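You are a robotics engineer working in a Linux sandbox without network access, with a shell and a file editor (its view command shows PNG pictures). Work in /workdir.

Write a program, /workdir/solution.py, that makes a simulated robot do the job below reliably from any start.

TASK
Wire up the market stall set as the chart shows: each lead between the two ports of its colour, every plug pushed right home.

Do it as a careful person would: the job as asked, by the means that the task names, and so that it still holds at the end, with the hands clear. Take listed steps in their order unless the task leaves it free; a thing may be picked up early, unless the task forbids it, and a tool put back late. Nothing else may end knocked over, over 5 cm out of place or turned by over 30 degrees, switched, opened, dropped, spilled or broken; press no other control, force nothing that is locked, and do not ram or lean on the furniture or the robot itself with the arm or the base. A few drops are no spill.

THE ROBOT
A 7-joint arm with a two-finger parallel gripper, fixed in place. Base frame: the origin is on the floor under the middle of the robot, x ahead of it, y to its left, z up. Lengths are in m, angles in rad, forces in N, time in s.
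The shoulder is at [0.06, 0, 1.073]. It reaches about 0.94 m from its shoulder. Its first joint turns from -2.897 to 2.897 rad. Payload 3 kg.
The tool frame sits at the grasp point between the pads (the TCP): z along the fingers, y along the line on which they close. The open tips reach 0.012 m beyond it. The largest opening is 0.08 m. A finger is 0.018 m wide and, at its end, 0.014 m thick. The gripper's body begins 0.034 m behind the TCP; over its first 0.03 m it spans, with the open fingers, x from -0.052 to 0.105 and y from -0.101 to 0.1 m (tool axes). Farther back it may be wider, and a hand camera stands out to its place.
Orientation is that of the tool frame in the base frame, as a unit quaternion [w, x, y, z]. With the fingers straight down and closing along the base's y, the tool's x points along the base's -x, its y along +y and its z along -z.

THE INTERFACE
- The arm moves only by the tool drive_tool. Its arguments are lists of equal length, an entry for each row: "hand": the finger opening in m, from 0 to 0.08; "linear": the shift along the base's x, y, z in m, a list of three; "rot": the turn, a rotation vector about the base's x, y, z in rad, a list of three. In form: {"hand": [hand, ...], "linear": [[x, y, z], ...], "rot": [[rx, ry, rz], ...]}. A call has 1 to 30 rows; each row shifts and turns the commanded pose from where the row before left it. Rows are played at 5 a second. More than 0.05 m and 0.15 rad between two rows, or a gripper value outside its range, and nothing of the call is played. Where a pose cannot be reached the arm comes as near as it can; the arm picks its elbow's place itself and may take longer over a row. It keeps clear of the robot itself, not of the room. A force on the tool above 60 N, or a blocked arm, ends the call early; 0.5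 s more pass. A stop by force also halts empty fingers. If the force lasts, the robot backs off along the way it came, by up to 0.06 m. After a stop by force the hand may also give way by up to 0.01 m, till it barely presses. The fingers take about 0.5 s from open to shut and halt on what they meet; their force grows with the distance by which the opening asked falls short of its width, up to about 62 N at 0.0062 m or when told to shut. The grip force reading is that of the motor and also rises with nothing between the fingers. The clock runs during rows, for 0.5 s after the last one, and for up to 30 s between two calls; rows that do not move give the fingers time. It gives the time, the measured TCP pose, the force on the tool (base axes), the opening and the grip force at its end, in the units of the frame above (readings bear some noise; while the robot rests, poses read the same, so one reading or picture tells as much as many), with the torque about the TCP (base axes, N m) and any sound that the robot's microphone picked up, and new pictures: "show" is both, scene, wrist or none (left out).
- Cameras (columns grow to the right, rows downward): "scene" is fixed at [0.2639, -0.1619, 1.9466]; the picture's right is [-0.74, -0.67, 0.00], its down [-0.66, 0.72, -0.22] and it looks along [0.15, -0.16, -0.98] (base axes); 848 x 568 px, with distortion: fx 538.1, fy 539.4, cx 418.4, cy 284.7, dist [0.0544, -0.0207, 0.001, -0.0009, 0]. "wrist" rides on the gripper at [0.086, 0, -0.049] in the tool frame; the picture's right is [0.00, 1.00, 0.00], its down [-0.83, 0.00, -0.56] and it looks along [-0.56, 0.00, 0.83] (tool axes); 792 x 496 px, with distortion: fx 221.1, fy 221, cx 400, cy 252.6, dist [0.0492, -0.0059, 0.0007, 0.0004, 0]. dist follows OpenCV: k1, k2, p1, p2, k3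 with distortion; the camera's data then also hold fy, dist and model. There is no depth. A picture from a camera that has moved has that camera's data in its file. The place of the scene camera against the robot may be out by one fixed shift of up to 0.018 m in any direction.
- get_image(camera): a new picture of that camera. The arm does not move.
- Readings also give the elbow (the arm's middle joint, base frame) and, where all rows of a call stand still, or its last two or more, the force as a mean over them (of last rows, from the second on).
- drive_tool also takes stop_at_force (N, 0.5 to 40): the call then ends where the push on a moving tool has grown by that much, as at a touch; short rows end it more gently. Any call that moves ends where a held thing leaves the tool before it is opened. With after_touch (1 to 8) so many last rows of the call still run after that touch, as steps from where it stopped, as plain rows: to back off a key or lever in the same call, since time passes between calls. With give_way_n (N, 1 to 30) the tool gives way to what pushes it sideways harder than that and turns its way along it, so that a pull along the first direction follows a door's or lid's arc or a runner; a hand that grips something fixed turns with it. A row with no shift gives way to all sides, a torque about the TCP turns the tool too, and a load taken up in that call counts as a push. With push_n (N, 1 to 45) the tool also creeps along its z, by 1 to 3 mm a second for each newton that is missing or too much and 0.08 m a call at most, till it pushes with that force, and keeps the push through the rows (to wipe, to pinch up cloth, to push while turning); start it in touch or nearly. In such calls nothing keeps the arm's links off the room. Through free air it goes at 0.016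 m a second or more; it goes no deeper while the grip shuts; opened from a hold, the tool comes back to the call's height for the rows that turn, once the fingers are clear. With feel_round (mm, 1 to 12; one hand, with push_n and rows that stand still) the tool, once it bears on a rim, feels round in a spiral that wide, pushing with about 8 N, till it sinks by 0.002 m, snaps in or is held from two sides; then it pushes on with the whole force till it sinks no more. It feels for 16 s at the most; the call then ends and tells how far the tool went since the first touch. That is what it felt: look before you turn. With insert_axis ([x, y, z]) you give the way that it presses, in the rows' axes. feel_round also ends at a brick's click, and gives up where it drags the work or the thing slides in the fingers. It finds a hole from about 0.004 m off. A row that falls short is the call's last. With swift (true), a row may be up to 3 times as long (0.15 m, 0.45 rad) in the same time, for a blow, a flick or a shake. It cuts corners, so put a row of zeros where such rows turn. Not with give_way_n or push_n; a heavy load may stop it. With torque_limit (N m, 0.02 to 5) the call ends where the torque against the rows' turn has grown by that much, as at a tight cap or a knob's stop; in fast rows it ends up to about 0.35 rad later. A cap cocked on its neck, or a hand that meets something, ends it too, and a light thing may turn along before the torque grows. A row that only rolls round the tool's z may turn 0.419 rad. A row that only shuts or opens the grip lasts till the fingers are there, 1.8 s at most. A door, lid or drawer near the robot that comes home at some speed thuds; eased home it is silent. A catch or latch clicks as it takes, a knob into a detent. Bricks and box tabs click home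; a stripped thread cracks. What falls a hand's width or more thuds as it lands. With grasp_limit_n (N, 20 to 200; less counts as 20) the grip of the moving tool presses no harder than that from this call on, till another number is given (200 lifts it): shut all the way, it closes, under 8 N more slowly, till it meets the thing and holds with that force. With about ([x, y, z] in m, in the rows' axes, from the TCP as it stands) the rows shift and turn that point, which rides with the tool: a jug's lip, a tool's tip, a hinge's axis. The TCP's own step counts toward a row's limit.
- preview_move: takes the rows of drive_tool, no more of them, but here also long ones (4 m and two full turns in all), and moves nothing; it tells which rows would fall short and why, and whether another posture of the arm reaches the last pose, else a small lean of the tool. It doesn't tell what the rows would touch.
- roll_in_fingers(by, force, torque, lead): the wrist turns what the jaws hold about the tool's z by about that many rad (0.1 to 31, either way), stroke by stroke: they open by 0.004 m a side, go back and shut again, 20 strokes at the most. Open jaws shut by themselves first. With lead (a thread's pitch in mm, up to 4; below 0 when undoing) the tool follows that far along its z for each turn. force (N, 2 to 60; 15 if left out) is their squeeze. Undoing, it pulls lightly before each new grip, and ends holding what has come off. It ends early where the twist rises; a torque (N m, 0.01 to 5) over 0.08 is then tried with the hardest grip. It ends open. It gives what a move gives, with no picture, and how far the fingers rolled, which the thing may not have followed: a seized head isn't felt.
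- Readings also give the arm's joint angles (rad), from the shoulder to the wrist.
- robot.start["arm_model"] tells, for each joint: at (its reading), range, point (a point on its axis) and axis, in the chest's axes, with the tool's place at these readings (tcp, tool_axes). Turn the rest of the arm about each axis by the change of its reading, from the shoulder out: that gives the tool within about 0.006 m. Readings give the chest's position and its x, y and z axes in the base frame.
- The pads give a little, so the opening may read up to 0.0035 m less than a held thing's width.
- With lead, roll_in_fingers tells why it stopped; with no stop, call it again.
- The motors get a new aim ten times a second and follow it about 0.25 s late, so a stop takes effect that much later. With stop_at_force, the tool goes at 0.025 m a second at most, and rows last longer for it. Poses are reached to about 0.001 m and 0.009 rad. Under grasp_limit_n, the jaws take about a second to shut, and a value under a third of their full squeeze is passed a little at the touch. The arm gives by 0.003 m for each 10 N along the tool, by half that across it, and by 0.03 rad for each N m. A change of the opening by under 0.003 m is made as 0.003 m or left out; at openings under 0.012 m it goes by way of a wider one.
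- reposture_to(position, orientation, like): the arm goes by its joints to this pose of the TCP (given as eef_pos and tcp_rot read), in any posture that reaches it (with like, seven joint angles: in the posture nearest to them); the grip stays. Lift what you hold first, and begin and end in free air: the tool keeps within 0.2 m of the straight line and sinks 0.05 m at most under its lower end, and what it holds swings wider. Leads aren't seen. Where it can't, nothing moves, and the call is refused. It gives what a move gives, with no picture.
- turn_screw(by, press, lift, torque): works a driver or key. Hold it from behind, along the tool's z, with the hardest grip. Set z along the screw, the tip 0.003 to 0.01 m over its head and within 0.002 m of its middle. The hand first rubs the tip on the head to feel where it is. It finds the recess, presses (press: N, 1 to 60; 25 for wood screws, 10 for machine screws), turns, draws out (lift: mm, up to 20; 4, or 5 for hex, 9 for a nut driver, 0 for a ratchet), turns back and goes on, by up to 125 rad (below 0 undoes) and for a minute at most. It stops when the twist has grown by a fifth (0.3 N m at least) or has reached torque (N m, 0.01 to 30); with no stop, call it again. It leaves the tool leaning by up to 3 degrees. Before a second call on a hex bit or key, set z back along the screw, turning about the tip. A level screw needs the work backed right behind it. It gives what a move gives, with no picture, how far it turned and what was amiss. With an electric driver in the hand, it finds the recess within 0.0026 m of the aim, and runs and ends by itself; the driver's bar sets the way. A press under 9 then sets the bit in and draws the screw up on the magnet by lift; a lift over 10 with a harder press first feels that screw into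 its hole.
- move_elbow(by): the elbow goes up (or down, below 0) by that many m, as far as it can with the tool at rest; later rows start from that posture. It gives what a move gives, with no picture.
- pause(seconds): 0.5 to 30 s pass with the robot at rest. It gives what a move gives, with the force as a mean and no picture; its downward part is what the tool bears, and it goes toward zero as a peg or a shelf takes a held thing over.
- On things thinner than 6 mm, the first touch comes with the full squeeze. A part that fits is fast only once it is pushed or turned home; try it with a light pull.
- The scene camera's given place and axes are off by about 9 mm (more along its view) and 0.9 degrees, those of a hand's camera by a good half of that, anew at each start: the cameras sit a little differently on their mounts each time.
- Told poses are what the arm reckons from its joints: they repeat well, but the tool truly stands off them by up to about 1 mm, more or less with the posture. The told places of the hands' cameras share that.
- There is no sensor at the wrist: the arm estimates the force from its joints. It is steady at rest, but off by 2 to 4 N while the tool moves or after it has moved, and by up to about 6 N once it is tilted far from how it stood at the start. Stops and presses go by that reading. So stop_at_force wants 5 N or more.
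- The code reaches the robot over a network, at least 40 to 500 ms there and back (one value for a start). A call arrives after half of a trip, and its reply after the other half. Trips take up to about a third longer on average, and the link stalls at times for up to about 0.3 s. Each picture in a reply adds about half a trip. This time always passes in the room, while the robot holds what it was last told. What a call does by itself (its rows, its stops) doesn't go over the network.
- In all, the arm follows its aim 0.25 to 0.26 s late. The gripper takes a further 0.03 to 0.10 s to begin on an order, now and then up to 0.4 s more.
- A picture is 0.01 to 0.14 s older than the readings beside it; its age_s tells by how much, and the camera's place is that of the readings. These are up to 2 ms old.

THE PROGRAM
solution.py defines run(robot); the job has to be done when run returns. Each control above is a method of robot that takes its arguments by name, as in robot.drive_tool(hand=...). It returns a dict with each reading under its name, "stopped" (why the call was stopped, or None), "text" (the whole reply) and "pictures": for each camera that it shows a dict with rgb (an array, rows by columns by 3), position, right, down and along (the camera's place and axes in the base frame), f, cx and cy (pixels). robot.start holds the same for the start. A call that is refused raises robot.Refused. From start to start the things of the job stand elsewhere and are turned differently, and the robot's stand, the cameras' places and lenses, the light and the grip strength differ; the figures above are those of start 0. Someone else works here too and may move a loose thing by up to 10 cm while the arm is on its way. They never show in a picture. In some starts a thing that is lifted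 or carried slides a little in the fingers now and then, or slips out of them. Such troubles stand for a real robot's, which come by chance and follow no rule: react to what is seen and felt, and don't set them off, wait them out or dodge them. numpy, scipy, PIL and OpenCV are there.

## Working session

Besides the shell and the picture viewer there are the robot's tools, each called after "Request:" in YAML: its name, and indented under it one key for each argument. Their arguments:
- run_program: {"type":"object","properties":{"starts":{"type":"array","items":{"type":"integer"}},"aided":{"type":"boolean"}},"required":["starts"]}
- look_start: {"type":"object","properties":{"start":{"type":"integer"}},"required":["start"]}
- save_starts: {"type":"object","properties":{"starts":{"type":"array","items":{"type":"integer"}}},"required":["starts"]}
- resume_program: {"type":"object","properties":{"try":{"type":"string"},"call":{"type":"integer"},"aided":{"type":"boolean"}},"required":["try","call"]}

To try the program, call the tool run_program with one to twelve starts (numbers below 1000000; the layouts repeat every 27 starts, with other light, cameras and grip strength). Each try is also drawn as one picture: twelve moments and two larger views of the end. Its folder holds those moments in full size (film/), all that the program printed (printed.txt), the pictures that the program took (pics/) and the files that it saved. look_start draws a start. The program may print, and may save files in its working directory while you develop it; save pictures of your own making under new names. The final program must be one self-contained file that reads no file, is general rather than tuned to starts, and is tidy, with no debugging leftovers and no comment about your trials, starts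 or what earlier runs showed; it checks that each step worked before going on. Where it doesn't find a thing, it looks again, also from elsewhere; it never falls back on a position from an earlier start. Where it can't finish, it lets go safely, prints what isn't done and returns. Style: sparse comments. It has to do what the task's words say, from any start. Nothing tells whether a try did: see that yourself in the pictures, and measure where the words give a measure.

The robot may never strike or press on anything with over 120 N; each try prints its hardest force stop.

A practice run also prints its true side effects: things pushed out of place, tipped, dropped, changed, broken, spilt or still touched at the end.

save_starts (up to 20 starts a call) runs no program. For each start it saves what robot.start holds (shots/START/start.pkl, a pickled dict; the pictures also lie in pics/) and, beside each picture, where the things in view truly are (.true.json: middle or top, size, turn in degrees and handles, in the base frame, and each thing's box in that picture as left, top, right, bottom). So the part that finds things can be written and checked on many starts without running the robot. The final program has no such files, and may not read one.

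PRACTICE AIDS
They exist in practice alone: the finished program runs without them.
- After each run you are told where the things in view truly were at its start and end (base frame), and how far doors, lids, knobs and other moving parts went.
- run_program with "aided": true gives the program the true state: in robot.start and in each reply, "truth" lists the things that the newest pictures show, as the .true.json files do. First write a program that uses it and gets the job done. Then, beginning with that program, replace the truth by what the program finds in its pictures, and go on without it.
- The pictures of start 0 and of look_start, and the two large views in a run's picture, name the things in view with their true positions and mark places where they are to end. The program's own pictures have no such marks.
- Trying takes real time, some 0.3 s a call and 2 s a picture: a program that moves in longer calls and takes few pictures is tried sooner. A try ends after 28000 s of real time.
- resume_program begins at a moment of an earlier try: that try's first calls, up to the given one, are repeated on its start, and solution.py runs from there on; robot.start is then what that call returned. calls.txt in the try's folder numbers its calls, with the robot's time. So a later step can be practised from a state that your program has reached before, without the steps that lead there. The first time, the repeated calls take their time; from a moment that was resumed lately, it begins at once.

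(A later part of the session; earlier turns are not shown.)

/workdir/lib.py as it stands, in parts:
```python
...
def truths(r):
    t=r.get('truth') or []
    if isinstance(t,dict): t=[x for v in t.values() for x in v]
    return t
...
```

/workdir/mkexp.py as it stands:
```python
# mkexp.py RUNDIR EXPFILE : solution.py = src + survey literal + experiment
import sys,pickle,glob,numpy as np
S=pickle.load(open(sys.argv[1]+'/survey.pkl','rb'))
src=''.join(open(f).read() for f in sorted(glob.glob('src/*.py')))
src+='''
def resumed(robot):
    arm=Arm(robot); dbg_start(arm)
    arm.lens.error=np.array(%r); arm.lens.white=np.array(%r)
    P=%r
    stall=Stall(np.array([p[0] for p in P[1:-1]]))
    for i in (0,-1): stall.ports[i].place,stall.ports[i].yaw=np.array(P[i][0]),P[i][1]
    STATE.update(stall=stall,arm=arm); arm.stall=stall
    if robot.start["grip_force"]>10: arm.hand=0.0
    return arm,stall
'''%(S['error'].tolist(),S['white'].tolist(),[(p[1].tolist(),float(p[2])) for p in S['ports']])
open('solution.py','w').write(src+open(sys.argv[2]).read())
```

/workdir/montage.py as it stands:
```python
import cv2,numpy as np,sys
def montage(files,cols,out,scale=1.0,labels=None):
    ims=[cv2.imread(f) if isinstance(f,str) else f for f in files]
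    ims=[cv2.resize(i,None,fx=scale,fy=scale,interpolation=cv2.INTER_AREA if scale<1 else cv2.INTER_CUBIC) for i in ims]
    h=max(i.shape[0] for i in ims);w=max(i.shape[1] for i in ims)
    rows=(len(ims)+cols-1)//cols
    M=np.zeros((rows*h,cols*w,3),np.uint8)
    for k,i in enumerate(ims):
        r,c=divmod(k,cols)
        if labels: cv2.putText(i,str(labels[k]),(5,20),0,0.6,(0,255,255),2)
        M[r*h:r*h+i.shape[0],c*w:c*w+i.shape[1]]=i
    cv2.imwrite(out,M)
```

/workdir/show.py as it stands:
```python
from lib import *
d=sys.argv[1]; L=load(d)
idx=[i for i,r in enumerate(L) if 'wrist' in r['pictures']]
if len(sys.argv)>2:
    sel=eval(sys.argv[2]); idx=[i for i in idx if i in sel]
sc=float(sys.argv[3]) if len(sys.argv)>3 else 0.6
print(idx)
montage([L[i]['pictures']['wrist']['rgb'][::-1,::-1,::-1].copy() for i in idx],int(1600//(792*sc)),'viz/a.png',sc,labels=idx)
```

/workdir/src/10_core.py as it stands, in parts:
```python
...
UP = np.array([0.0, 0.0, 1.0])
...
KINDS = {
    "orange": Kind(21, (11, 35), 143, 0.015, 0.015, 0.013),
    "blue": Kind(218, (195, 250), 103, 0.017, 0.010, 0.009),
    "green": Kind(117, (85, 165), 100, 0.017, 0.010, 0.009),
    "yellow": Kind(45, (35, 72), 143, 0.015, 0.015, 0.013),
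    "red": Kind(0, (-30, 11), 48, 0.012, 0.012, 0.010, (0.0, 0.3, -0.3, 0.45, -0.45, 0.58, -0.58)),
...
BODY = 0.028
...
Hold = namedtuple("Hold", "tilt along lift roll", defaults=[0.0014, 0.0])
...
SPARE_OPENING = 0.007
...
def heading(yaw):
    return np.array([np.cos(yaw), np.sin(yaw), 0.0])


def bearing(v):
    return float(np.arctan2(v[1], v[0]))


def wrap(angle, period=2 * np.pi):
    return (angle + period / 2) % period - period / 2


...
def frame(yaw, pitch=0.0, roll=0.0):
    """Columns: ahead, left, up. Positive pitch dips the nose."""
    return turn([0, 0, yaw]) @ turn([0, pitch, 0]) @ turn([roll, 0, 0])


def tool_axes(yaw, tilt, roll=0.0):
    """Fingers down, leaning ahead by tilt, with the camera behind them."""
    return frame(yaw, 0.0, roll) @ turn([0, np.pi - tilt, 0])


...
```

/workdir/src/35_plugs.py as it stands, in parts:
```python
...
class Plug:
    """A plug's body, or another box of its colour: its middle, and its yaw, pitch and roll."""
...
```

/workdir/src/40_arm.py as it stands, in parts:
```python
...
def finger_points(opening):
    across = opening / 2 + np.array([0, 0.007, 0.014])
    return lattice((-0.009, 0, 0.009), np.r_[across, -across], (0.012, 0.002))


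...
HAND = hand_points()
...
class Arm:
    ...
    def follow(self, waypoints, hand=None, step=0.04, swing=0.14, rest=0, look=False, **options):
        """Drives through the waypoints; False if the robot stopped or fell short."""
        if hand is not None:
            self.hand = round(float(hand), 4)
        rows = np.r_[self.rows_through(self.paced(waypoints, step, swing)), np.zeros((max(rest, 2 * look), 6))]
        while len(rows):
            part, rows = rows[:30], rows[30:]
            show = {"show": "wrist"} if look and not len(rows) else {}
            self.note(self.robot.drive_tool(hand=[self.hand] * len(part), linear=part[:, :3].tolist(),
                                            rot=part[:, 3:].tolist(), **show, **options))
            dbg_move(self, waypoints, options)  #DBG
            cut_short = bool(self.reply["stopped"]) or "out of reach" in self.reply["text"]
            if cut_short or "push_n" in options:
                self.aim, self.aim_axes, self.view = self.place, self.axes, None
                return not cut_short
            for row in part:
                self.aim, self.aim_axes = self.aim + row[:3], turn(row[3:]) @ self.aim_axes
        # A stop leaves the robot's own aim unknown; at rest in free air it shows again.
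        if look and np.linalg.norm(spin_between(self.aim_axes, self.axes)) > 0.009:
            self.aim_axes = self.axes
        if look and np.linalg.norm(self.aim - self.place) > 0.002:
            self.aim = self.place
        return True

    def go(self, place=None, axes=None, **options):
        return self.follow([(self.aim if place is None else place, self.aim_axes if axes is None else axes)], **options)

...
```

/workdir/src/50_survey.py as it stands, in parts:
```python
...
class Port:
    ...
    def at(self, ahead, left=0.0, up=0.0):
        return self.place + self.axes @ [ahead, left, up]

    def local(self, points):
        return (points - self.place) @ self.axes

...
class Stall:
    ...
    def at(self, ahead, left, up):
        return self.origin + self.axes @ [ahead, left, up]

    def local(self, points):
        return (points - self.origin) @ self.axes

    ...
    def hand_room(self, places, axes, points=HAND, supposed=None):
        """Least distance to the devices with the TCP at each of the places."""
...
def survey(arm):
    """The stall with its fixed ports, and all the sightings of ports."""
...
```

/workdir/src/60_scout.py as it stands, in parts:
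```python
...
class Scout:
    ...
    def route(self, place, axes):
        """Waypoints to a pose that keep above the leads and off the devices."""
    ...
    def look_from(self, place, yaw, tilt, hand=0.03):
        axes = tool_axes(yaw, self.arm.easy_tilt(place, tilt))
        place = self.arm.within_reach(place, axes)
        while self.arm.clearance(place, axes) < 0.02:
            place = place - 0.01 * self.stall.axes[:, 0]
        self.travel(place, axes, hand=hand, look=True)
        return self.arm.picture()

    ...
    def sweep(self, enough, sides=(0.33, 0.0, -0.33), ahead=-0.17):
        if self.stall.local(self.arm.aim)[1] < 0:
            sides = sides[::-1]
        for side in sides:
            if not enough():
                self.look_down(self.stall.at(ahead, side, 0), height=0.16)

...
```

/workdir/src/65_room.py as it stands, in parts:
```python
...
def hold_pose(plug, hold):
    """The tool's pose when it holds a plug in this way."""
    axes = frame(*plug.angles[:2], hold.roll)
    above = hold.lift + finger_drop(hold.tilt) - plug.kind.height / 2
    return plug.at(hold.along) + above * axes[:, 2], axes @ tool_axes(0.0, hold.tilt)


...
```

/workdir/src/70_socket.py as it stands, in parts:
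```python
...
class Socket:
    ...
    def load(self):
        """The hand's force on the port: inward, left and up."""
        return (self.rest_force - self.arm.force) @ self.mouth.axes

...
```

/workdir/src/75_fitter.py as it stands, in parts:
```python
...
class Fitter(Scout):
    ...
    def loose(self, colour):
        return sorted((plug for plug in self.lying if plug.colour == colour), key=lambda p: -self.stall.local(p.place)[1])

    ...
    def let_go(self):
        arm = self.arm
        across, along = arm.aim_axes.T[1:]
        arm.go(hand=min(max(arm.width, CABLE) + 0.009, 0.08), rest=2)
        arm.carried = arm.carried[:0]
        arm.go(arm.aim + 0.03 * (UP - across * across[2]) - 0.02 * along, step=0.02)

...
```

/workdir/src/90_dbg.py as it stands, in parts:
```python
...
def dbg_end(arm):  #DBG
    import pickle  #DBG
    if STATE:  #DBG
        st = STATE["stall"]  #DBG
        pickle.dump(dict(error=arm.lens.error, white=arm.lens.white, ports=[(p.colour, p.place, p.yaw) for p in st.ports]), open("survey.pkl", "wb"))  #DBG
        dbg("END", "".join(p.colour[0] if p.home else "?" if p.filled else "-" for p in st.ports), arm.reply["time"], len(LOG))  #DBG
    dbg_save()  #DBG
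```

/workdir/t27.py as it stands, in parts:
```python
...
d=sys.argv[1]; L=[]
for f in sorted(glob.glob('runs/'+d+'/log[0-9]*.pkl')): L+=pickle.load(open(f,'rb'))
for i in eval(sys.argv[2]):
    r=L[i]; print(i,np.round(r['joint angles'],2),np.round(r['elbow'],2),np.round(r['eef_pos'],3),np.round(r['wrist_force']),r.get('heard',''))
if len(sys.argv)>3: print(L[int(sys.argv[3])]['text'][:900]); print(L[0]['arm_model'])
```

```bash
cd /workdir && cat > exp7.py <<'EOF'
def true_plug(arm,colour,stall):
    t=arm.reply["truth"]
    if isinstance(t,dict): t=[x for v in t.values() for x in v]
    ps=[x for x in t if x["name"]==colour+" plug"]
    x=min(ps,key=lambda x:np.linalg.norm(np.array(x["centre"])[:2]-arm.place[:2])+3*x["centre"][2])
    ang=[np.radians(x["yaw"]+90),np.radians(90-x["tilt"]),0]
    k=KINDS[colour]
    return Plug(colour,np.array(x["centre"])+frame(*ang)[:,0]*((0.038-k.nose)/2-BODY/2),ang)
def rel(arm,p):
    hy=bearing(np.cross(arm.axes[:,1],UP))
    l=(arm.place-p.at(0))@frame(hy)
    return "yaw%.0f p%.0f along%.1f side%.1f up%.1f w%.1f"%(np.degrees(wrap(p.yaw-hy)),np.degrees(p.angles[1]),*(l*1e3),arm.width*1e3)
def run(robot):
    arm,stall=resumed(robot)
    for p in stall.ports: p.filled=p is not stall.ports[1]
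    f=Fitter(arm,stall)
    try:
        arm.go(rest=1)
        for skew,along in ((0.15,0.001),(0.3,0.001),(0.45,0.001),(0.6,0.001),(0.3,-0.004),(0.45,0.005),(0.7,0.005)):
            p=true_plug(arm,"orange",stall)
            pivot=p.at(along+0.005)
            q=Plug("orange",np.r_[(pivot+heading(p.yaw-skew)*(BODY/2-along-0.005))[:2],stall.level+0.0075],[p.yaw-skew,0,0])
            place,axes=hold_pose(q,Hold(0.55,along))
            op=0.015+SPARE_OPENING+0.022*np.sin(skew)
            room=stall.hand_room(place+np.outer([0,0.02,0.04],UP),axes,np.r_[HAND,finger_points(op)])
            print("skew",skew,along,"heading %.0f room %.1f"%(np.degrees(p.yaw-stall.yaw),room*1e3))
            if room<0.001: continue
            arm.follow(f.route(place+0.02*UP,axes),hand=op,step=0.025)
            arm.go(place+(arm.aim-arm.place)*[1,1,0.5],step=0.005,stop_at_force=12)
            print("  down ",rel(arm,true_plug(arm,"orange",stall)))
            arm.go(hand=0.0,rest=3); print("  shut ",rel(arm,true_plug(arm,"orange",stall)))
            arm.go(rest=5); print("  wait ",rel(arm,true_plug(arm,"orange",stall)))
            arm.go(arm.aim+0.02*UP,step=0.01); print("  lift ",rel(arm,true_plug(arm,"orange",stall)))
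            arm.go(arm.aim-0.02*UP,step=0.01)
            f.let_go()
    finally: dbg_end(arm)
EOF
python mkexp.py runs/030_start7 exp7.py && python - <<'EOF'
import pickle
S=pickle.load(open('runs/030_start7/survey.pkl','rb'))
print(S['ports'][0],S['ports'][1])
EOF
grep -n "loose orange" runs/030_start7/dbg.txt; grep -n "seat orange" runs/030_start7/dbg.txt | head -3
```

```text
('orange', array([0.92386256, 0.17138458, 0.77038216]), np.float64(-0.5234521210356932)) ('orange', array([0.88462389, 0.05225951, 0.77015181]), -0.6097724690809712)
17:loose orange 5 [-45.4 437.2  39.7] 4.22244552703979
466:loose orange 2 [-46.1 436.7  40. ] 3.130683506162937
503:  seat orange -0.3 m0.96 1.00 [0.3 0.1 0.4]
611:  seat orange -9.4 m0.41 1.00 [9.3 0.9 0.1]
614:  seat orange -5.2 m0.06 1.00 [5.2 0.1 0. ]
```

Request:
resume_program:
  try: "030_start7"
  call: 291
  aided: true

```text
start 7: the program ran to its end; ended at 535 s after 17 calls; force stops 0; side effects: none; picture: runs/031_start7/film.png
truly, at the start (base frame, m): orange lead middle [0.673, 0.229, 0.734]; orange plug middle [0.805, 0.24, 0.738], turned -105.0 degrees; orange plug middle [0.772, 0.159, 0.738], turned -101.0 degrees; blue lead middle [0.638, 0.146, 0.735]; blue plug middle [0.756, 0.099, 0.735], turned -132.0 degrees; blue plug middle [0.697, 0.037, 0.736], turned -131.0 degrees; green lead middle [0.595, 0.077, 0.733]; green plug middle [0.678, -0.017, 0.735], turned -159.0 degrees; green plug middle [0.598, -0.048, 0.735], turned -159.0 degrees; yellow lead middle [0.421, -0.128, 0.733]; yellow plug middle [0.539, -0.173, 0.738], turned -131.0 degrees; yellow plug middle [0.484, -0.239, 0.738], turned -134.0 degrees; red lead middle [0.402, -0.15, 0.734]; red plug middle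 [0.512, -0.206, 0.736], turned -134.0 degrees; red plug middle [0.453, -0.268, 0.736], turned -137.0 degrees
truly, at the end (base frame, m): orange lead middle [0.776, 0.166, 0.744]; orange plug middle [0.914, 0.178, 0.77], turned -119.0 degrees; orange plug middle [0.865, 0.106, 0.739], turned -93.0 degrees; blue lead middle [0.725, 0.045, 0.751]; blue plug middle [0.839, 0.012, 0.77], turned -125.0 degrees; blue plug middle [0.774, -0.083, 0.77], turned -125.0 degrees; green lead middle [0.595, -0.143, 0.75]; green plug middle [0.739, -0.132, 0.77], turned -125.0 degrees; green plug middle [0.635, -0.279, 0.77], turned -125.0 degrees; yellow lead middle [0.552, -0.213, 0.748]; yellow plug middle [0.706, -0.183, 0.77], turned -125.0 degrees; yellow plug middle [0.577, -0.367, 0.77], turned -125.0 degrees; red lead middle [0.435, -0.427, 0.75]; red plug middle [0.54, -0.415, 0.771], turned -122.0 degrees; red plug middle [0.535, -0.538, 0.77], turned -127.0 degrees; stall cash drawer middle [1.066, 0.137, 0.778], turned -120.0 degrees
skew 0.15 0.001 heading 44 room -5.3
skew 0.3 0.001 heading 44 room -1.0
skew 0.45 0.001 heading 44 room 7.7
  down  yaw26 p6 along0.6 side2.5 up6.4 w31.7
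  shut  yaw-1 p6 along-4.5 side-0.1 up5.9 w13.8
  wait  yaw-1 p6 along-4.6 side-0.2 up5.9 w13.8
  lift  yaw-1 p6 along-3.8 side0.3 up6.0 w13.8
skew 0.6 0.001 heading 36 room 0.0
skew 0.3 -0.004 heading 36 room 2.9
  down  yaw17 p6 along-4.0 side-0.1 up6.0 w28.9
  shut  yaw3 p6 along-5.7 side0.7 up6.0 w14.0
  wait  yaw3 p6 along-5.7 side0.7 up6.0 w14.0
  lift  yaw3 p6 along-5.6 side0.0 up6.2 w14.0
skew 0.45 0.005 heading 32 room -0.9
skew 0.7 0.005 heading 32 room -5.5
```

```bash
cd /workdir && grep -n "#1[678] " runs/030_start6/dbg.txt | cut -c1-80; sed -n 15,20p runs/030_start6/calls.txt; grep -m3 "plugs" runs/030_start6/dbg.txt
python - <<'EOF'
s=open('/workdir/exp7.py').read()
s=s[:s.index('def run(')]+'''
def run(robot):
    arm,stall=resumed(robot)
    f=Fitter(arm,stall)
    try:
        f.sweep(lambda: False)
        for colour in ("orange","blue","green","red"):
          p=min(f.loose(colour),key=lambda p:stall.local(p.place)[0])
          f.look_from(p.at(0)+0.07*UP,stall.yaw,0.4)
          for skew,along in ((0.3,0.001),(0.5,0.001),(0.5,0.006),(0.7,0.006),(0.3,-0.003),(0.5,0.004)):
            p=true_plug(arm,colour,stall); k=p.kind
            skew*=np.sign(wrap(p.yaw-stall.yaw))
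            pivot=p.at(along+0.005)
            q=Plug(colour,np.r_[(pivot+heading(p.yaw-skew)*(BODY/2-along-0.005))[:2],stall.level+k.height/2],[p.yaw-skew,0,0])
            place,axes=hold_pose(q,Hold(0.55,along))
            op=k.width+SPARE_OPENING+0.022*abs(np.sin(skew))
            room=stall.hand_room(place+np.outer([0,0.02,0.04],UP),axes,np.r_[HAND,finger_points(op)])
            print(colour[0],round(skew,2),along,end=": ")
            if room<0.001: print(); continue
            arm.follow(f.route(place+0.02*UP,axes),hand=op,step=0.025)
            arm.go(place+(arm.aim-arm.place)*[1,1,0.5],step=0.005,stop_at_force=12)
            print(rel(arm,true_plug(arm,colour,stall)).split(" up")[0],end=" > ")
            arm.go(hand=0.0,rest=3)
            arm.go(arm.aim+0.02*UP,step=0.01); print(rel(arm,true_plug(arm,colour,stall)))
            arm.go(arm.aim-0.02*UP,step=0.01)
            f.let_go()
    finally: dbg_end(arm)
'''
open('/workdir/exp8.py','w').write(s)
EOF
python mkexp.py runs/030_start6 exp8.py
```

```text
21:   #16 t=50.8 [0.4986 0.0768 0.8992] err [-0.  -0.  -0.2] F [-0.16 -1.89  0.3
23:   #17 t=55.1 [ 0.4484 -0.2494  0.8993] err [-0.4  0.  -0.1] F [-0.12 -1.68 -
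26:   #18 t=58.9 [ 0.5848 -0.0358  0.8538] err [ 0.1  0.2 -0.6] F [-0.51 -1.09 -
15 46.5 s drive_tool
16 50.8 s drive_tool
17 55.1 s drive_tool
18 58.9 s drive_tool
19 61.9 s drive_tool
20 62.8 s preview_move
  plugs o[-62. 442.] -16 m1.00 o[-85. 360.] -16 m1.00 b[-168.  175.] -23 m1.00 b[-136.  255.] -23 m1.00
  plugs b[-168.  175.] -21 m1.00 g[-129.  112.] -20 m1.00 y[ -64. -141.] 5 m1.00 y[-72. -56.] 5 m1.00 g[-157.   32.] -20 m0.98
  plugs y[ -64. -141.] 5 m1.00 r[-224. -205.] 27 m1.00 r[-185. -282.] 27 m0.98
```

Request:
resume_program:
  try: "030_start6"
  call: 15
  aided: true

```text
start 6: the program ran to its end; ended at 373 s after 175 calls; force stops 0; side effects: none; picture: runs/032_start6/film.png
truly, at the start (base frame, m): orange lead middle [0.562, 0.506, 0.742]; orange plug middle [0.688, 0.495, 0.747], turned -115.0 degrees; orange plug middle [0.652, 0.417, 0.747], turned -115.0 degrees; blue lead middle [0.462, 0.345, 0.742]; blue plug middle [0.585, 0.321, 0.744], turned -121.0 degrees; blue plug middle [0.541, 0.247, 0.744], turned -121.0 degrees; green lead middle [0.446, 0.197, 0.742]; green plug middle [0.571, 0.18, 0.744], turned -118.0 degrees; green plug middle [0.53, 0.104, 0.744], turned -118.0 degrees; yellow lead middle [0.481, -0.031, 0.742]; yellow plug middle [0.603, 0.005, 0.747], turned -94.0 degrees; yellow plug middle [0.598, -0.081, 0.747], turned -94.0 degrees; red lead middle [0.33, -0.198, 0.741]; red plug middle [0.428, -0.12, 0.745], turned -72.0 degrees; red plug middle [0.456, -0.202, 0.745], turned -72.0 degrees; stall till middle [0.783, 0.114, 0.868], turned -99.0 degrees
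truly, at the end (base frame, m): orange lead middle [0.556, 0.474, 0.742]; orange plug middle [0.688, 0.494, 0.747], turned -98.0 degrees; orange plug middle [0.66, 0.42, 0.747], turned -96.0 degrees; blue lead middle [0.462, 0.301, 0.742]; blue plug middle [0.585, 0.32, 0.744], turned -107.0 degrees; blue plug middle [0.571, 0.257, 0.744], turned -83.0 degrees; green lead middle [0.45, 0.166, 0.742]; green plug middle [0.571, 0.178, 0.744], turned -100.0 degrees; green plug middle [0.559, 0.101, 0.744], turned -108.0 degrees; yellow lead middle [0.481, -0.031, 0.742]; yellow plug middle [0.603, 0.005, 0.747], turned -94.0 degrees; yellow plug middle [0.598, -0.081, 0.747], turned -94.0 degrees; red lead middle [0.338, -0.135, 0.741]; red plug middle [0.446, -0.131, 0.745], turned -120.0 degrees; red plug middle [0.455, -0.201, 0.745], turned -99.0 degrees; battery pack middle [0.732, -0.392, 0.823], turned -105.0 degrees
o -0.3 0.001: yaw-17 p0 along0.2 side-2.8 > yaw3 p0 along-2.9 side0.1 up8.7 w14.5
o -0.5 0.001: yaw-29 p0 along0.1 side-2.8 > yaw1 p0 along0.6 side0.4 up8.7 w14.2
o 0.5 0.006: yaw21 p0 along3.7 side1.4 > yaw21 p0 along3.5 side1.1 up67.6 w0.0
o 0.7 0.006: yaw25 p0 along-3.9 side-0.7 > yaw25 p0 along-4.1 side-0.4 up97.4 w0.0
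o 0.3 -0.003: yaw17 p0 along-3.2 side0.8 > yaw0 p0 along-6.1 side-0.4 up9.1 w14.2
o 0.5 0.004: yaw7 p0 along-8.0 side-2.8 > yaw7 p0 along-8.0 side-3.0 up73.6 w0.0
b -0.3 0.001: yaw-18 p0 along0.5 side-1.8 > yaw-1 p0 along-1.6 side0.4 up11.9 w15.9
b -0.5 0.001: yaw-29 p0 along-0.3 side-2.8 > yaw-2 p0 along-4.8 side-0.4 up10.9 w15.9
b 0.5 0.006: yaw28 p0 along5.0 side5.4 > yaw-2 p0 along2.0 side-0.2 up11.4 w16.2
b -0.7 0.006: yaw-40 p0 along3.4 side-7.2 > yaw2 p0 along-1.3 side0.3 up11.5 w15.9
b 0.3 -0.003: yaw17 p0 along-2.6 side1.2 > yaw-6 p0 along-9.6 side-72.4 up31.4 w15.9
b -0.5 0.004: yaw-29 p0 along3.5 side-4.5 > yaw1 p0 along-2.6 side0.1 up12.1 w15.9
g -0.3 0.001: yaw-17 p0 along0.6 side-2.4 > yaw1 p0 along-2.8 side0.1 up11.7 w15.9
g -0.5 0.001: yaw-29 p0 along0.4 side-3.1 > yaw-1 p0 along-2.0 side-0.5 up12.3 w15.9
g 0.5 0.006: yaw28 p0 along4.6 side5.5 > yaw-1 p0 along-1.2 side-0.5 up11.4 w16.2
g -0.7 0.006: yaw-40 p0 along4.1 side-7.1 > yaw1 p0 along-0.1 side0.5 up12.8 w15.9
g 0.3 -0.003: yaw17 p0 along-3.9 side0.8 > yaw-4 p0 along-18.5 side-72.6 up31.8 w15.9
g 0.5 0.004: yaw29 p0 along3.1 side4.7 > yaw-1 p0 along-2.1 side0.3 up12.2 w15.9
r 0.3 0.001: yaw17 p0 along0.5 side1.2 > yaw-1 p0 along-2.2 side-0.3 up10.7 w11.3
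r 0.5 0.001: yaw28 p0 along0.5 side2.7 > yaw-1 p0 along0.3 side-0.3 up10.3 w11.3
r -0.5 0.006: yaw-29 p0 along4.4 side-5.4 > yaw1 p0 along0.4 side0.3 up10.3 w11.3
r 0.7 0.006: yaw40 p0 along4.2 side6.6 > yaw-1 p0 along1.7 side-0.5 up10.7 w11.3
r -0.3 -0.003: yaw-17 p0 along-2.9 side-0.4 > yaw-1 p0 along-5.6 side0.4 up11.1 w11.0
r 0.5 0.004: yaw28 p0 along2.9 side4.3 > yaw-2 p0 along-0.7 side0.5 up10.8 w11.3
```

```bash
cd /workdir && cat t27.py; python - <<'EOF'
from lib import *
def ld(n):
    L=[]
    for f in sorted(glob.glob('runs/'+n+'/log[0-9]*.pkl')): L+=pickle.load(open(f,'rb'))
    return L
L=ld('030_start9')
print(L[0]['arm_model']['range'])
for i in (105,106,107,113,127,128,170,171):
    r=L[i]; print(i,r['eef_pos'],r['joint angles'], r['text'][:330].replace('\n',' | ') if 'out of reach' in r['text'] else '')
L=ld('032_start6')
for i,r in enumerate(L):
    if 'out of reach' in r['text']: print(i,r['eef_pos'],r['joint angles'], r['text'][:250].replace('\n',' | '))
EOF
```

```text
from lib import *
d=sys.argv[1]; L=[]
for f in sorted(glob.glob('runs/'+d+'/log[0-9]*.pkl')): L+=pickle.load(open(f,'rb'))
for i in eval(sys.argv[2]):
    r=L[i]; print(i,np.round(r['joint angles'],2),np.round(r['elbow'],2),np.round(r['eef_pos'],3),np.round(r['wrist_force']),r.get('heard',''))
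if len(sys.argv)>3: print(L[int(sys.argv[3])]['text'][:900]); print(L[0]['arm_model'])
[[-2.86234, 2.86234], [-1.72788, 1.72788], [-2.86234, 2.86234], [0.10472, 3.03687], [-2.86234, 2.86234], [-0.57596, 3.12414], [-3.64774, 2.07694]]
105 [0.5282, -0.1625, 0.8234] [-0.157, 0.323, -0.099, 2.566, 0.346, -0.047, -0.19] 
106 [0.5293, -0.1632, 0.7841] [-0.426, 0.557, 0.155, 2.594, 0.241, -0.571, -0.152] 
107 [0.5308, -0.1637, 0.7689] [-0.171, 0.604, -0.15, 2.574, -0.031, -0.571, 0.166] time: 201.6 | eef_pos: [0.5308, -0.1637, 0.7689] | tcp_rot: [0.262, 0.194, 0.944, -0.053] | wrist_force: [-1.8, 1.3, -0.2] | wrist_torque: [-0.14, -0.07, 0.35] | gripper_width: 0.0188 | grip_force: 0.0 | joint angles: [-0.171, 0.604, -0.15, 2.574, -0.031, -0.571, 0.166] | elbow: [0.3011, -0.054, 1.2871] | out of reach, approached as far as the ar
113 [0.5307, -0.1643, 0.7727] [-0.127, 0.599, -0.199, 2.58, -0.068, -0.571, 0.208] time: 214.1 | eef_pos: [0.5307, -0.1643, 0.7727] | tcp_rot: [0.264, 0.193, 0.943, -0.056] | wrist_force: [-1.8, 1.3, -0.1] | wrist_torque: [0.11, 0.0, 0.37] | gripper_width: 0.0188 | grip_force: 0.0 | joint angles: [-0.127, 0.599, -0.199, 2.58, -0.068, -0.571, 0.208] | elbow: [0.3011, -0.048, 1.2893] | out of reach, approached as far as the arm c
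127 [0.496, -0.243, 0.7832] [-0.513, 0.557, -0.082, 2.583, -0.269, -0.557, 0.075] 
128 [0.4952, -0.2423, 0.7674] [-0.773, 0.621, 0.232, 2.573, 0.019, -0.576, -0.264] time: 245.2 | eef_pos: [0.4952, -0.2423, 0.7674] | tcp_rot: [0.265, 0.179, 0.946, -0.052] | wrist_force: [-1.8, 0.6, 0.9] | wrist_torque: [0.05, -0.09, 0.25] | gripper_width: 0.0188 | grip_force: 0.0 | joint angles: [-0.773, 0.621, 0.232, 2.573, 0.019, -0.576, -0.264] | elbow: [0.252, -0.16, 1.283] | out of reach, approached as far as the arm can
170 [0.5086, 0.1777, 0.7842] [0.075, 0.55, 0.26, 2.642, 0.007, -0.567, -0.257] 
171 [0.5089, 0.1783, 0.7787] [0.082, 0.571, 0.255, 2.634, 0.009, -0.576, -0.26] time: 311.6 | eef_pos: [0.5089, 0.1783, 0.7787] | tcp_rot: [0.26, -0.244, 0.932, 0.07] | wrist_force: [-1.0, -1.2, -0.6] | wrist_torque: [0.22, -0.1, 0.11] | gripper_width: 0.0238 | grip_force: 0.0 | joint angles: [0.082, 0.571, 0.255, 2.634, 0.009, -0.576, -0.26] | elbow: [0.295, 0.0401, 1.2961] | out of reach, approached as far as the arm can: 
19 [0.6455, 0.4229, 0.8146] [2.857, -1.724, -1.625, 1.682, -2.276, 1.55, 1.602] time: 90.8 | eef_pos: [0.6455, 0.4229, 0.8146] | tcp_rot: [0.268, 0.087, 0.959, -0.026] | wrist_force: [0.2, 0.5, -0.1] | wrist_torque: [0.03, -0.06, 0.09] | gripper_width: 0.0322 | grip_force: 0.0 | joint angles: [2.857, -1.724, -1.625, 1.682, -2.276, 1.55, 1.602
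20 [0.6457, 0.4218, 0.7947] [2.857, -1.738, -1.655, 1.669, -2.295, 1.522, 1.611] time: 92.8 | eef_pos: [0.6457, 0.4218, 0.7947] | tcp_rot: [0.269, 0.086, 0.959, -0.026] | wrist_force: [-2.8, 1.1, -1.9] | wrist_torque: [-0.06, -0.42, 0.19] | gripper_width: 0.0322 | grip_force: 0.0 | joint angles: [2.857, -1.738, -1.655, 1.669, -2.295, 1.522, 1.
26 [0.6373, 0.4227, 0.8392] [2.855, -1.723, -1.578, 1.719, -2.269, 1.628, 1.639] time: 102.7 | eef_pos: [0.6373, 0.4227, 0.8392] | tcp_rot: [0.269, 0.109, 0.956, -0.029] | wrist_force: [-1.7, -0.5, -1.4] | wrist_torque: [0.15, -0.21, 0.1] | gripper_width: 0.036 | grip_force: 0.1 | joint angles: [2.855, -1.723, -1.578, 1.719, -2.269, 1.628, 1.6
27 [0.6378, 0.4213, 0.8251] [2.857, -1.731, -1.599, 1.709, -2.281, 1.614, 1.653] time: 104.4 | eef_pos: [0.6378, 0.4213, 0.8251] | tcp_rot: [0.27, 0.114, 0.956, -0.031] | wrist_force: [0.5, -0.9, 2.3] | wrist_torque: [0.17, 0.22, 0.36] | gripper_width: 0.036 | grip_force: 0.0 | joint angles: [2.857, -1.731, -1.599, 1.709, -2.281, 1.614, 1.653]
40 [0.6333, 0.4228, 0.8141] [2.857, -1.723, -1.627, 1.712, -2.274, 1.592, 1.667] time: 127.0 | eef_pos: [0.6333, 0.4228, 0.8141] | tcp_rot: [0.269, 0.11, 0.956, -0.031] | wrist_force: [-0.9, -1.4, 0.3] | wrist_torque: [0.18, -0.1, 0.14] | gripper_width: 0.0322 | grip_force: 0.2 | joint angles: [2.857, -1.723, -1.627, 1.712, -2.274, 1.592, 1.66
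41 [0.6362, 0.4207, 0.801] [2.857, -1.731, -1.646, 1.696, -2.288, 1.569, 1.669] time: 128.8 | eef_pos: [0.6362, 0.4207, 0.801] | tcp_rot: [0.27, 0.111, 0.956, -0.031] | wrist_force: [-2.4, 0.7, 1.0] | wrist_torque: [0.0, -0.21, 0.16] | gripper_width: 0.0322 | grip_force: 0.0 | joint angles: [2.857, -1.731, -1.646, 1.696, -2.288, 1.569, 1.669]
```

```bash
cd /workdir && cat > t34.py <<'EOF'
from lib import *
def ld(n):
    L=[]
    for f in sorted(glob.glob(n+'/log[0-9]*.pkl')): L+=pickle.load(open(f,'rb'))
    return L
rows=[]
for d in sorted(glob.glob('runs/030*')+glob.glob('runs/02[0-5]*')):
    L=ld(d)
    if not L or L[0]['time']>0: continue
    m=L[0]['arm_model']; sh,el,wr=(np.array(m['point'][i]) for i in (1,3,5)); up,fo=np.linalg.norm(el-sh),np.linalg.norm(wr-el)
    wb=abs((wr-m['tcp'])@m['axis'][6]); wo=np.linalg.norm(np.cross(wr-m['tcp'],m['axis'][6])); S=sh+L[0]['chest position']
    for i,r in enumerate(L[1:],1):
        w,x,y,z=r['tcp_rot']; A=Rotation.from_quat([x,y,z,w]).as_matrix(); P=np.array(r['eef_pos'])
        az=bearing(P-S); lean=np.arctan2(A[:,2]@heading(az),-A[2,2]); side=np.arcsin(A[:,2]@heading(az+np.pi/2))
        W=P-S+tool_axes(az,lean)@[wo,0,-wb]; D=np.linalg.norm(W)
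        fa=np.arctan2(W@heading(az),-W[2])-np.arccos(np.clip((D*D+fo*fo-up*up)/(2*D*fo),-1,1))
        grip=r['grip_force']>30 and L[i-1]['grip_force']<5
        if (grip and fa-lean<-0.0) or 'out of reach' in r['text']:
            rows.append((round(fa-lean,2),d[5:],i,'r%.2f lean%.2f side%.2f'%(np.hypot(*(P-S)[:2]),lean,side),np.round(r['joint angles'],1).tolist(),'OUT' if 'out of reach' in r['text'] else ''))
rows.sort()
print(up,fo,wb,wo,len(rows))
for r in rows[:60]: print(*r)
EOF
python t34.py
```

```text
0.32657637697788244 0.39277785069934884 0.20694725 0.0880099591649917 129
-0.8 025_start10 239 r0.35 lean0.55 side0.00 [1.1, 0.9, -1.0, 2.8, 2.7, 0.7, -1.8] 
-0.8 030_start10 218 r0.35 lean0.55 side-0.01 [-2.2, -0.7, 2.2, 2.7, 2.7, 0.6, -2.0] 
-0.75 021_start0 198 r0.36 lean0.55 side0.03 [0.8, 0.9, -1.0, 2.8, 2.6, 0.7, -1.8] 
-0.64 025_start17 184 r0.38 lean0.52 side-0.21 [-1.6, 1.1, 1.1, 2.8, -2.4, 1.1, 1.9] 
-0.58 025_start4 22 r0.40 lean0.51 side-0.20 [1.3, -1.0, -2.0, 2.7, -2.4, 1.0, 2.0] 
-0.57 030_start3 196 r0.43 lean0.55 side-0.08 [-2.1, -0.9, 2.2, 2.5, 2.5, 0.5, -1.6] 
-0.53 030_start3 107 r0.44 lean0.53 side0.16 [-1.8, -0.8, 2.2, 2.5, 2.4, 0.8, -2.1] 
-0.5 030_start12 63 r0.45 lean0.55 side0.05 [2.2, -0.9, -2.1, 2.5, -2.4, 0.5, 1.6] 
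-0.49 025_start7 40 r0.46 lean0.54 side-0.12 [0.5, 0.8, -0.8, 2.3, 2.6, 0.3, -1.8] 
-0.47 030_start7 50 r0.46 lean0.53 side-0.12 [0.5, 0.8, -0.8, 2.3, 2.6, 0.3, -1.8] 
-0.46 025_start7 105 r0.47 lean0.53 side-0.15 [0.8, 1.1, -0.9, 2.4, 2.4, 0.4, -1.3] 
-0.46 030_start12 22 r0.46 lean0.54 side0.09 [1.9, -0.8, -2.2, 2.4, -2.5, 0.4, 1.6] 
-0.44 030_start7 121 r0.47 lean0.53 side-0.12 [0.5, 0.8, -0.8, 2.3, 2.6, 0.3, -1.8] 
-0.43 025_start7 91 r0.62 lean0.76 side0.07 [-0.2, 0.7, -0.5, 2.0, 2.6, 0.4, -2.3] 
-0.43 030_start3 68 r0.49 lean0.55 side0.01 [-2.5, -1.0, 2.2, 2.4, 2.4, 0.6, -1.7] 
-0.43 030_start7 104 r0.62 lean0.76 side0.06 [-0.1, 0.8, -0.6, 2.0, 2.6, 0.4, -2.2] 
-0.42 025_start8 196 r0.46 lean0.51 side0.20 [-0.8, 0.7, 0.6, 2.6, 0.0, -0.6, -0.7] 
-0.42 030_start3 126 r0.49 lean0.54 side-0.09 [-2.0, -0.9, 2.3, 2.3, 2.4, 0.4, -1.6] 
-0.4 021_start0 76 r0.48 lean0.53 side-0.16 [0.7, 0.9, -0.8, 2.3, 2.5, 0.3, -1.5] 
-0.38 025_start5 61 r0.51 lean0.55 side-0.01 [0.6, 0.7, -0.5, 2.2, 2.6, 0.2, -2.2] 
-0.38 030_start9 171 r0.48 lean0.54 side0.07 [0.1, 0.6, 0.3, 2.6, 0.0, -0.6, -0.3] OUT
-0.37 030_start12 43 r0.48 lean0.52 side0.18 [1.7, -0.9, -2.3, 2.3, -2.4, 0.3, 1.3] 
-0.37 030_start9 128 r0.50 lean0.54 side0.07 [-0.8, 0.6, 0.2, 2.6, 0.0, -0.6, -0.3] OUT
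-0.37 030_start9 129 r0.50 lean0.54 side0.07 [-0.8, 0.6, 0.2, 2.6, 0.0, -0.6, -0.3] 
-0.36 025_start8 73 r0.51 lean0.54 side-0.10 [0.5, 0.7, -0.1, 2.5, 0.2, -0.6, 0.1] 
-0.36 030_start1 138 r0.52 lean0.56 side-0.01 [1.7, -1.3, -2.0, 2.3, -2.3, 0.8, 1.4] 
-0.36 030_start3 87 r0.50 lean0.51 side0.19 [-2.4, -1.0, 2.1, 2.4, 2.3, 0.9, -1.9] 
-0.36 030_start9 107 r0.50 lean0.54 side-0.03 [-0.2, 0.6, -0.2, 2.6, -0.0, -0.6, 0.2] OUT
-0.36 030_start9 113 r0.50 lean0.55 side-0.04 [-0.1, 0.6, -0.2, 2.6, -0.1, -0.6, 0.2] OUT
-0.34 030_start10 198 r0.53 lean0.55 side0.05 [-2.3, -0.9, 2.2, 2.3, 2.3, 0.6, -1.7] 
-0.34 030_start12 85 r0.47 lean0.49 side-0.26 [2.1, -1.1, -2.0, 2.5, -2.2, 1.1, 2.0] 
-0.33 021_start0 47 r0.48 lean0.48 side0.27 [-0.7, 0.5, -0.0, 2.3, 2.2, 0.3, -2.6] 
-0.33 025_start10 22 r0.53 lean0.55 side0.04 [2.2, -0.9, -2.3, 2.2, -2.3, 0.4, 1.6] 
-0.33 025_start10 220 r0.53 lean0.55 side0.05 [-0.7, 0.7, 0.4, 2.4, 0.3, -0.6, -0.6] 
-0.33 025_start17 148 r0.51 lean0.53 side-0.16 [0.2, 0.6, 0.1, 2.5, 0.6, -0.6, -0.1] 
-0.33 025_start7 124 r0.51 lean0.51 side0.23 [0.6, 0.8, -0.9, 2.3, 2.2, 0.7, -2.1] 
-0.33 030_start10 22 r0.53 lean0.55 side0.04 [2.1, -0.9, -2.3, 2.2, -2.3, 0.4, 1.6] 
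-0.32 021_start0 93 r0.52 lean0.54 side0.13 [0.4, 0.7, -0.6, 2.3, 2.2, 0.4, -2.1] 
-0.32 025_start4 60 r0.53 lean0.55 side-0.06 [1.9, -1.2, -2.1, 2.3, -2.3, 0.8, 1.5] 
-0.32 025_start8 56 r0.53 lean0.55 side0.05 [0.3, 0.7, -0.6, 2.2, 2.3, 0.4, -2.0] 
-0.32 030_start10 41 r0.53 lean0.54 side0.12 [2.2, -1.0, -2.3, 2.2, -2.3, 0.4, 1.3] 
-0.32 030_start9 187 r0.52 lean0.54 side-0.10 [0.6, 0.6, -0.2, 2.5, 0.1, -0.5, 0.2] 
-0.31 025_start10 40 r0.53 lean0.54 side0.12 [2.2, -1.0, -2.3, 2.2, -2.3, 0.4, 1.3] 
-0.31 030_start1 90 r0.45 lean0.43 side-0.36 [1.3, -1.3, -1.9, 2.6, -2.3, 1.4, 2.1] 
-0.31 030_start7 145 r0.51 lean0.50 side0.25 [0.1, 0.6, -0.4, 2.3, 2.1, 0.4, -2.4] 
-0.31 030_start9 246 r0.49 lean0.49 side-0.26 [0.6, 0.7, -0.4, 2.6, 0.3, -0.4, 0.5] 
-0.3 030_start12 136 r0.52 lean0.53 side0.13 [2.4, -1.5, -2.0, 2.3, -2.2, 0.8, 0.8] 
-0.3 030_start3 236 r0.44 lean0.41 side0.07 [-2.2, -0.7, 2.4, 2.4, 2.2, 0.4, -1.9] 
-0.29 025_start17 22 r0.54 lean0.54 side-0.08 [0.3, 0.7, 0.3, 2.4, 0.6, -0.6, -0.4] 
-0.29 025_start4 79 r0.53 lean0.53 side-0.18 [1.9, -1.1, -2.1, 2.3, -2.2, 0.9, 1.8] 
-0.29 025_start8 27 r0.54 lean0.54 side-0.09 [0.5, 0.8, -0.7, 2.1, 2.4, 0.2, -1.7] 
-0.29 030_start10 172 r0.54 lean0.54 side0.14 [-2.5, -1.0, 2.2, 2.2, 2.2, 0.7, -1.8] 
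-0.29 030_start9 226 r0.51 lean0.51 side-0.21 [0.5, 0.6, -0.2, 2.5, 0.5, -0.5, 0.2] 
-0.28 025_start10 199 r0.54 lean0.54 side0.13 [-1.0, 0.8, 0.6, 2.4, 0.3, -0.5, -0.8] 
-0.27 030_start9 69 r0.53 lean0.51 side-0.30 [1.3, 0.8, -0.7, 2.5, -0.1, -0.4, 1.0] 
-0.26 025_start5 28 r0.56 lean0.54 side0.12 [0.2, 0.7, -0.4, 2.1, 2.2, 0.3, -2.2] 
-0.26 025_start5 185 r0.56 lean0.53 side-0.13 [0.6, 0.7, -0.2, 2.4, 0.2, -0.4, 0.3] 
-0.26 030_start3 145 r0.55 lean0.53 side-0.14 [-1.8, -0.9, 2.4, 2.1, 2.2, 0.2, -1.4] 
-0.25 030_start3 24 r0.53 lean0.49 side-0.26 [-1.9, -0.7, 2.8, 2.4, 0.5, -0.4, 0.4] 
-0.24 025_start5 45 r0.54 lean0.51 side0.23 [-0.0, 0.6, -0.1, 2.1, 2.1, 0.3, -2.4] 
```

```bash
cd /workdir && grep -v "preview\|plugs" runs/030_start2/dbg.txt | awk '/#15 /,/#50 /' | grep "push\|loose\|stop\|touch" | cut -c1-150; python - <<'EOF'
from lib import *
L=[]
for f in sorted(glob.glob('runs/030_start2/log[0-9]*.pkl')): L+=pickle.load(open(f,'rb'))
last=None
for i,r in enumerate(L):
    for x in truths(r):
        if 'battery' in x['name']:
            v=(x['centre'],x.get('yaw'),x.get('tilt'))
            if v!=last: print(i,v)
            last=v
EOF
python show.py runs/030_start2 "[15,16,17,18,22,23,27,28,48,49]" 0.5
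```

```text
push battery 0.03 -0.45 -0.103 10.221362290606617
   #20 t=55.4 [ 0.7313 -0.3887  0.8139] err [-7.1 39.9 -0.5] F [ 0.7  0.1 -0.3] w 0.0304 0.1  stopped in row 7: the force on the tool passed its limit
loose red 1 [  53.3 -334.4   41.4] -14.767164526582542
loose red 2 [  56.  -334.1   40.2] -14.050768775536502
push battery 0.03 -0.45 -0.103 10.221362290606617
   #25 t=68.3 [ 0.7327 -0.3942  0.8142] err [-6.6 35.6 -0.4] F [0.1 1.2 0.3] w 0.0296 0.0  stopped in row 8: the force on the tool changed by as much 
loose red 1 [  56.  -340.6   40. ] -11.765703707622954
loose red 2 [  55.4 -340.7   40.2] -12.225956623524654
push battery 0.026000000000000002 -0.45 -0.103 8.858513985192403
   #30 t=80.3 [ 0.7335 -0.3985  0.8132] err [-4.7 32.9 -1.3] F [ 2.6 -0.2  1.1] w 0.0304 0.1  stopped in row 8: the force on the tool changed by as mu
loose red 1 [  54.4 -343.6   41. ] -11.164043630463068
loose red 2 [  55.2 -343.5   40.5] -11.040036786026105
push battery 0.022 -0.45 -0.103 7.4956656797781855
   #36 t=95.8 [ 0.7353 -0.4117  0.8161] err [-1.4 17.2  1.3] F [-2.7  3.2  2.5] w 0.0296 0.0  stopped in row 9: the force on the tool passed its limit
loose red 1 [  54.5 -349.5   40.8] -9.226885281040097
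loose red 2 [  56.  -349.2   40. ] -9.205105600156392
push battery 0.018000000000000002 -0.45 -0.103 6.132817374363971
   #41 t=107.9 [ 0.7383 -0.4189  0.8156] err [ 1.7 11.1  1.2] F [-2.4  3.8  2.8] w 0.0296 0.0  stopped in row 9: the force on the tool passed its limi
loose red 1 [  53.9 -356.4   40.9] -7.168560259264861
loose red 2 [  56.5 -355.9   39.8] -6.843291853268334
push battery 0.014 -0.45 -0.103 4.769969068949755
   #46 t=119.9 [ 0.7413 -0.4259  0.8165] err [4.5 6.6 2.4] F [-3.2  3.2  1.9] w 0.0296 0.0  stopped in row 10: the force on the tool passed its limit 
loose red 1 [  52.4 -362.8   41.7] -4.71007177194144
loose red 2 [  56.2 -361.8   40. ] -4.28942309723675
4 ([0.856, -0.394, 0.83], -111.0, 0)
25 ([0.858, -0.397, 0.83], -108.0, 0)
30 ([0.859, -0.399, 0.83], -107.0, 0)
36 ([0.861, -0.401, 0.83], -105.0, 0)
41 ([0.863, -0.404, 0.83], -103.0, 0)
46 ([0.865, -0.406, 0.83], -100.0, 0)
[15, 16, 17, 18, 22, 23, 27, 28, 48, 49]
```

View /workdir/viz/a.png

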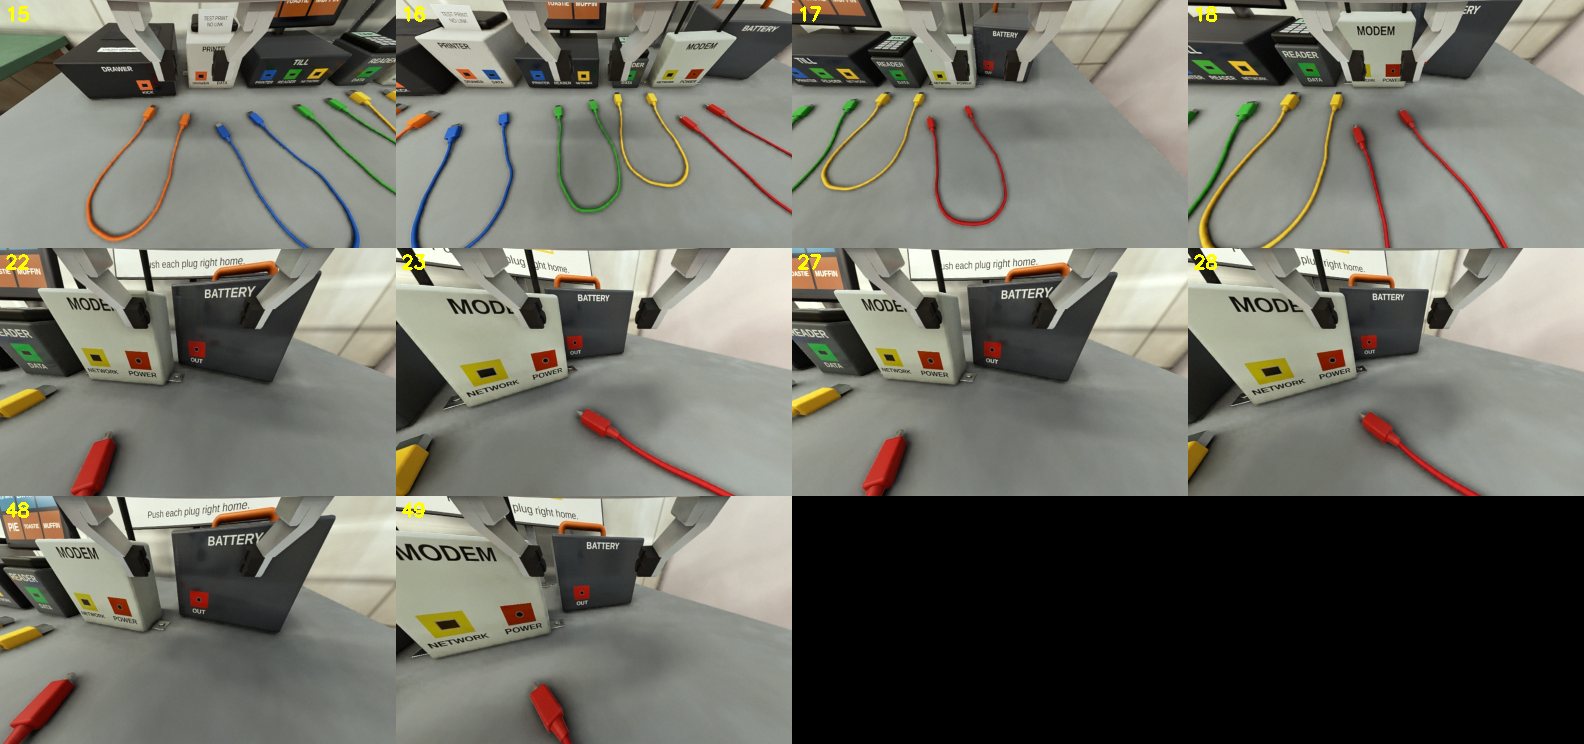

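```bash
cd /workdir && grep -h "passed its limit" runs/0*/dbg.txt | sed 's/.*stopped in/stopped in/' | cut -c1-260 | tail -8; for d in runs/0*; do n=$(grep -c "passed its limit" $d/dbg.txt 2>/dev/null); [ "$n" != "0" ] && echo $d $n $(grep -o "the tool met [0-9]* N\|peak [0-9]*\|of [0-9]* N" $d/dbg.txt | tr '\n' ' '); done; ls runs/030_start2; cat exp5.py | head -50
```

```text
stopped in row 10': 'the force on the tool passed its limit at 78 N (the readings are from after the stop); the commanded pose is now the measured one'}
stopped in row 19: the force on the tool passed its limit at 108 N (the readings are from after the stop); the commanded pose is now the measured one 
stopped in row 7: the force on the tool passed its limit at 60 N (the readings are from after the stop); the commanded pose is now the measured one 
stopped in row 9: the force on the tool passed its limit at 60 N (the readings are from after the stop); the commanded pose is now the measured one 
stopped in row 9: the force on the tool passed its limit at 60 N (the readings are from after the stop); the commanded pose is now the measured one 
stopped in row 10: the force on the tool passed its limit at 60 N (the readings are from after the stop); the commanded pose is now the measured one 
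stopped in row 1: the force on the tool passed its limit at 60 N (the readings are from after the stop); the commanded pose is now the measured one 
stopped in row 6: the force on the tool passed its limit at 60 N (the readings are from after the stop); the commanded pose is now the measured one {'heard': 'thud, thud'}
runs/002_start1
runs/004_start23
runs/005_start0
runs/005_start14
runs/005_start23
runs/017_start23 2
runs/019_start10 3
runs/019_start17 1
runs/019_start2 16
runs/019_start7 2
runs/021_start2 3
runs/022_start2
runs/023_start2
runs/024_start2
runs/025_start5 1
runs/026_start5
runs/027_start5
runs/028_start5
runs/030_start2 4
runs/030_start3 1
runs/030_start7 1
calls.txt
dbg.txt
film
film.png
log00.pkl
log01.pkl
log02.pkl
log03.pkl
log04.pkl
log05.pkl
pics
printed.txt
solution.py
survey.pkl
def run(robot):
    arm,stall=resumed(robot); f=Fitter(arm,stall)
    try:
        tilt=SHORT_HOLD.tilt
        for k,roll in ((9,0.6),(8,-0.5),(9,0.35)):
            port=stall.ports[k]
            place,axes=home_pose(port,SHORT_HOLD)
            tip=(port.at(0.010,0.0005,0.0006)-place)@axes
            class S(Socket):
                def pose(self,depth,yaw=0.0,pitch=0.0):
                    axes=tool_axes(self.mouth.yaw+yaw,self.tilt-pitch,roll)
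                    return self.mouth.at(*(self.trim+[depth,0,0]))-axes@self.held_tip,axes
            arm.go(place-0.05*port.axes[:,0],axes,step=0.015)
            s=S(f,port,port.place,tip,tilt)
            p,a=s.pose(-0.03)
            dbg('roll',roll,'lowest',(p+HAND@a.T)[:,2].min()-stall.level)
            arm.go(p,a,swing=0.07,stop_at_force=15)
            dbg(arm.reply['joint angles'])
            if s.enter(False): dbg('home',s.push_home())
            arm.look(arm.place)
            if roll!=0.35: s.leave()
        f.let_go(); arm.look()
    finally: dbg_end(arm)grep: runs/002_start1/dbg.txt: No such file or directory
grep: runs/004_start23/dbg.txt: No such file or directory
grep: runs/005_start0/dbg.txt: No such file or directory
grep: runs/005_start14/dbg.txt: No such file or directory
grep: runs/005_start23/dbg.txt: No such file or directory
grep: runs/022_start2/dbg.txt: No such file or directory
grep: runs/023_start2/dbg.txt: No such file or directory
grep: runs/024_start2/dbg.txt: No such file or directory
grep: runs/026_start5/dbg.txt: No such file or directory
grep: runs/027_start5/dbg.txt: No such file or directory
grep: runs/028_start5/dbg.txt: No such file or directory
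```

```bash
cd /workdir && grep "#19 \|#18 \|#21 " runs/030_start2/dbg.txt | cut -c1-100; sed -n 18,21p runs/030_start2/calls.txt; grep -m2 "loose red" runs/030_start2/dbg.txt;  cat runs/024_start2/printed.txt | cut -c1-300 | head -12; sed -n '/^def resumed/,$p' runs/024_start2/solution.py | tail -28 | cut -c1-200
```

```text
   #18 t=49.0 [ 0.6041 -0.2138  0.8613] err [-0.5  0.3 -0.4] F [-0.13 -0.33 -0.23] w 0.0304 0.0 P  
   #19 t=53.4 [ 0.7129 -0.3802  0.8144] err [-0.6  0.1  0. ] F [ 1.2  0.6 -0.5] w 0.0304 0.1   
   #21 t=57.0 [ 0.7037 -0.3778  0.8141] err [0.4 0.2 0.2] F [ 0.6  1.6 -0.1] w 0.0304 0.0   
18 49.0 s drive_tool
19 53.4 s drive_tool
20 55.4 s drive_tool
21 57.0 s drive_tool
loose red 3 [  56.3 -333.3   40. ] -14.781526940377594
loose red 1 [  53.3 -334.4   41.4] -14.767164526582542

 0.03 0.0
0 -10 -11 -6 -3 -5 -7 -7 0row 15:at 60 N  -3 -5 -8 -7 -8 -6 -5 -5 -8 -6 -5 -9 
 0.03 0.014
-0 -7 -5 0row 5: t 60 N ( -7 -6 -7 -6 -7 -2 -7 -5 -8 -6 -6 -7 -4 -7 -6 -7 -7 
 0.05 0.0
1 -7 -8 -6 -3 -6 -9 -7 -5 -6 -3 -5 -9 -8 -7 -4 -6 -5 -7 -6 -9 
 0.05 0.014
-0 -9 -8 -6 -4 -5 -5 -10 -6 -5 -3 1row 5: t 60 N ( -8 -8 -10 -7 -4 -5 -5 -10 -6 
```

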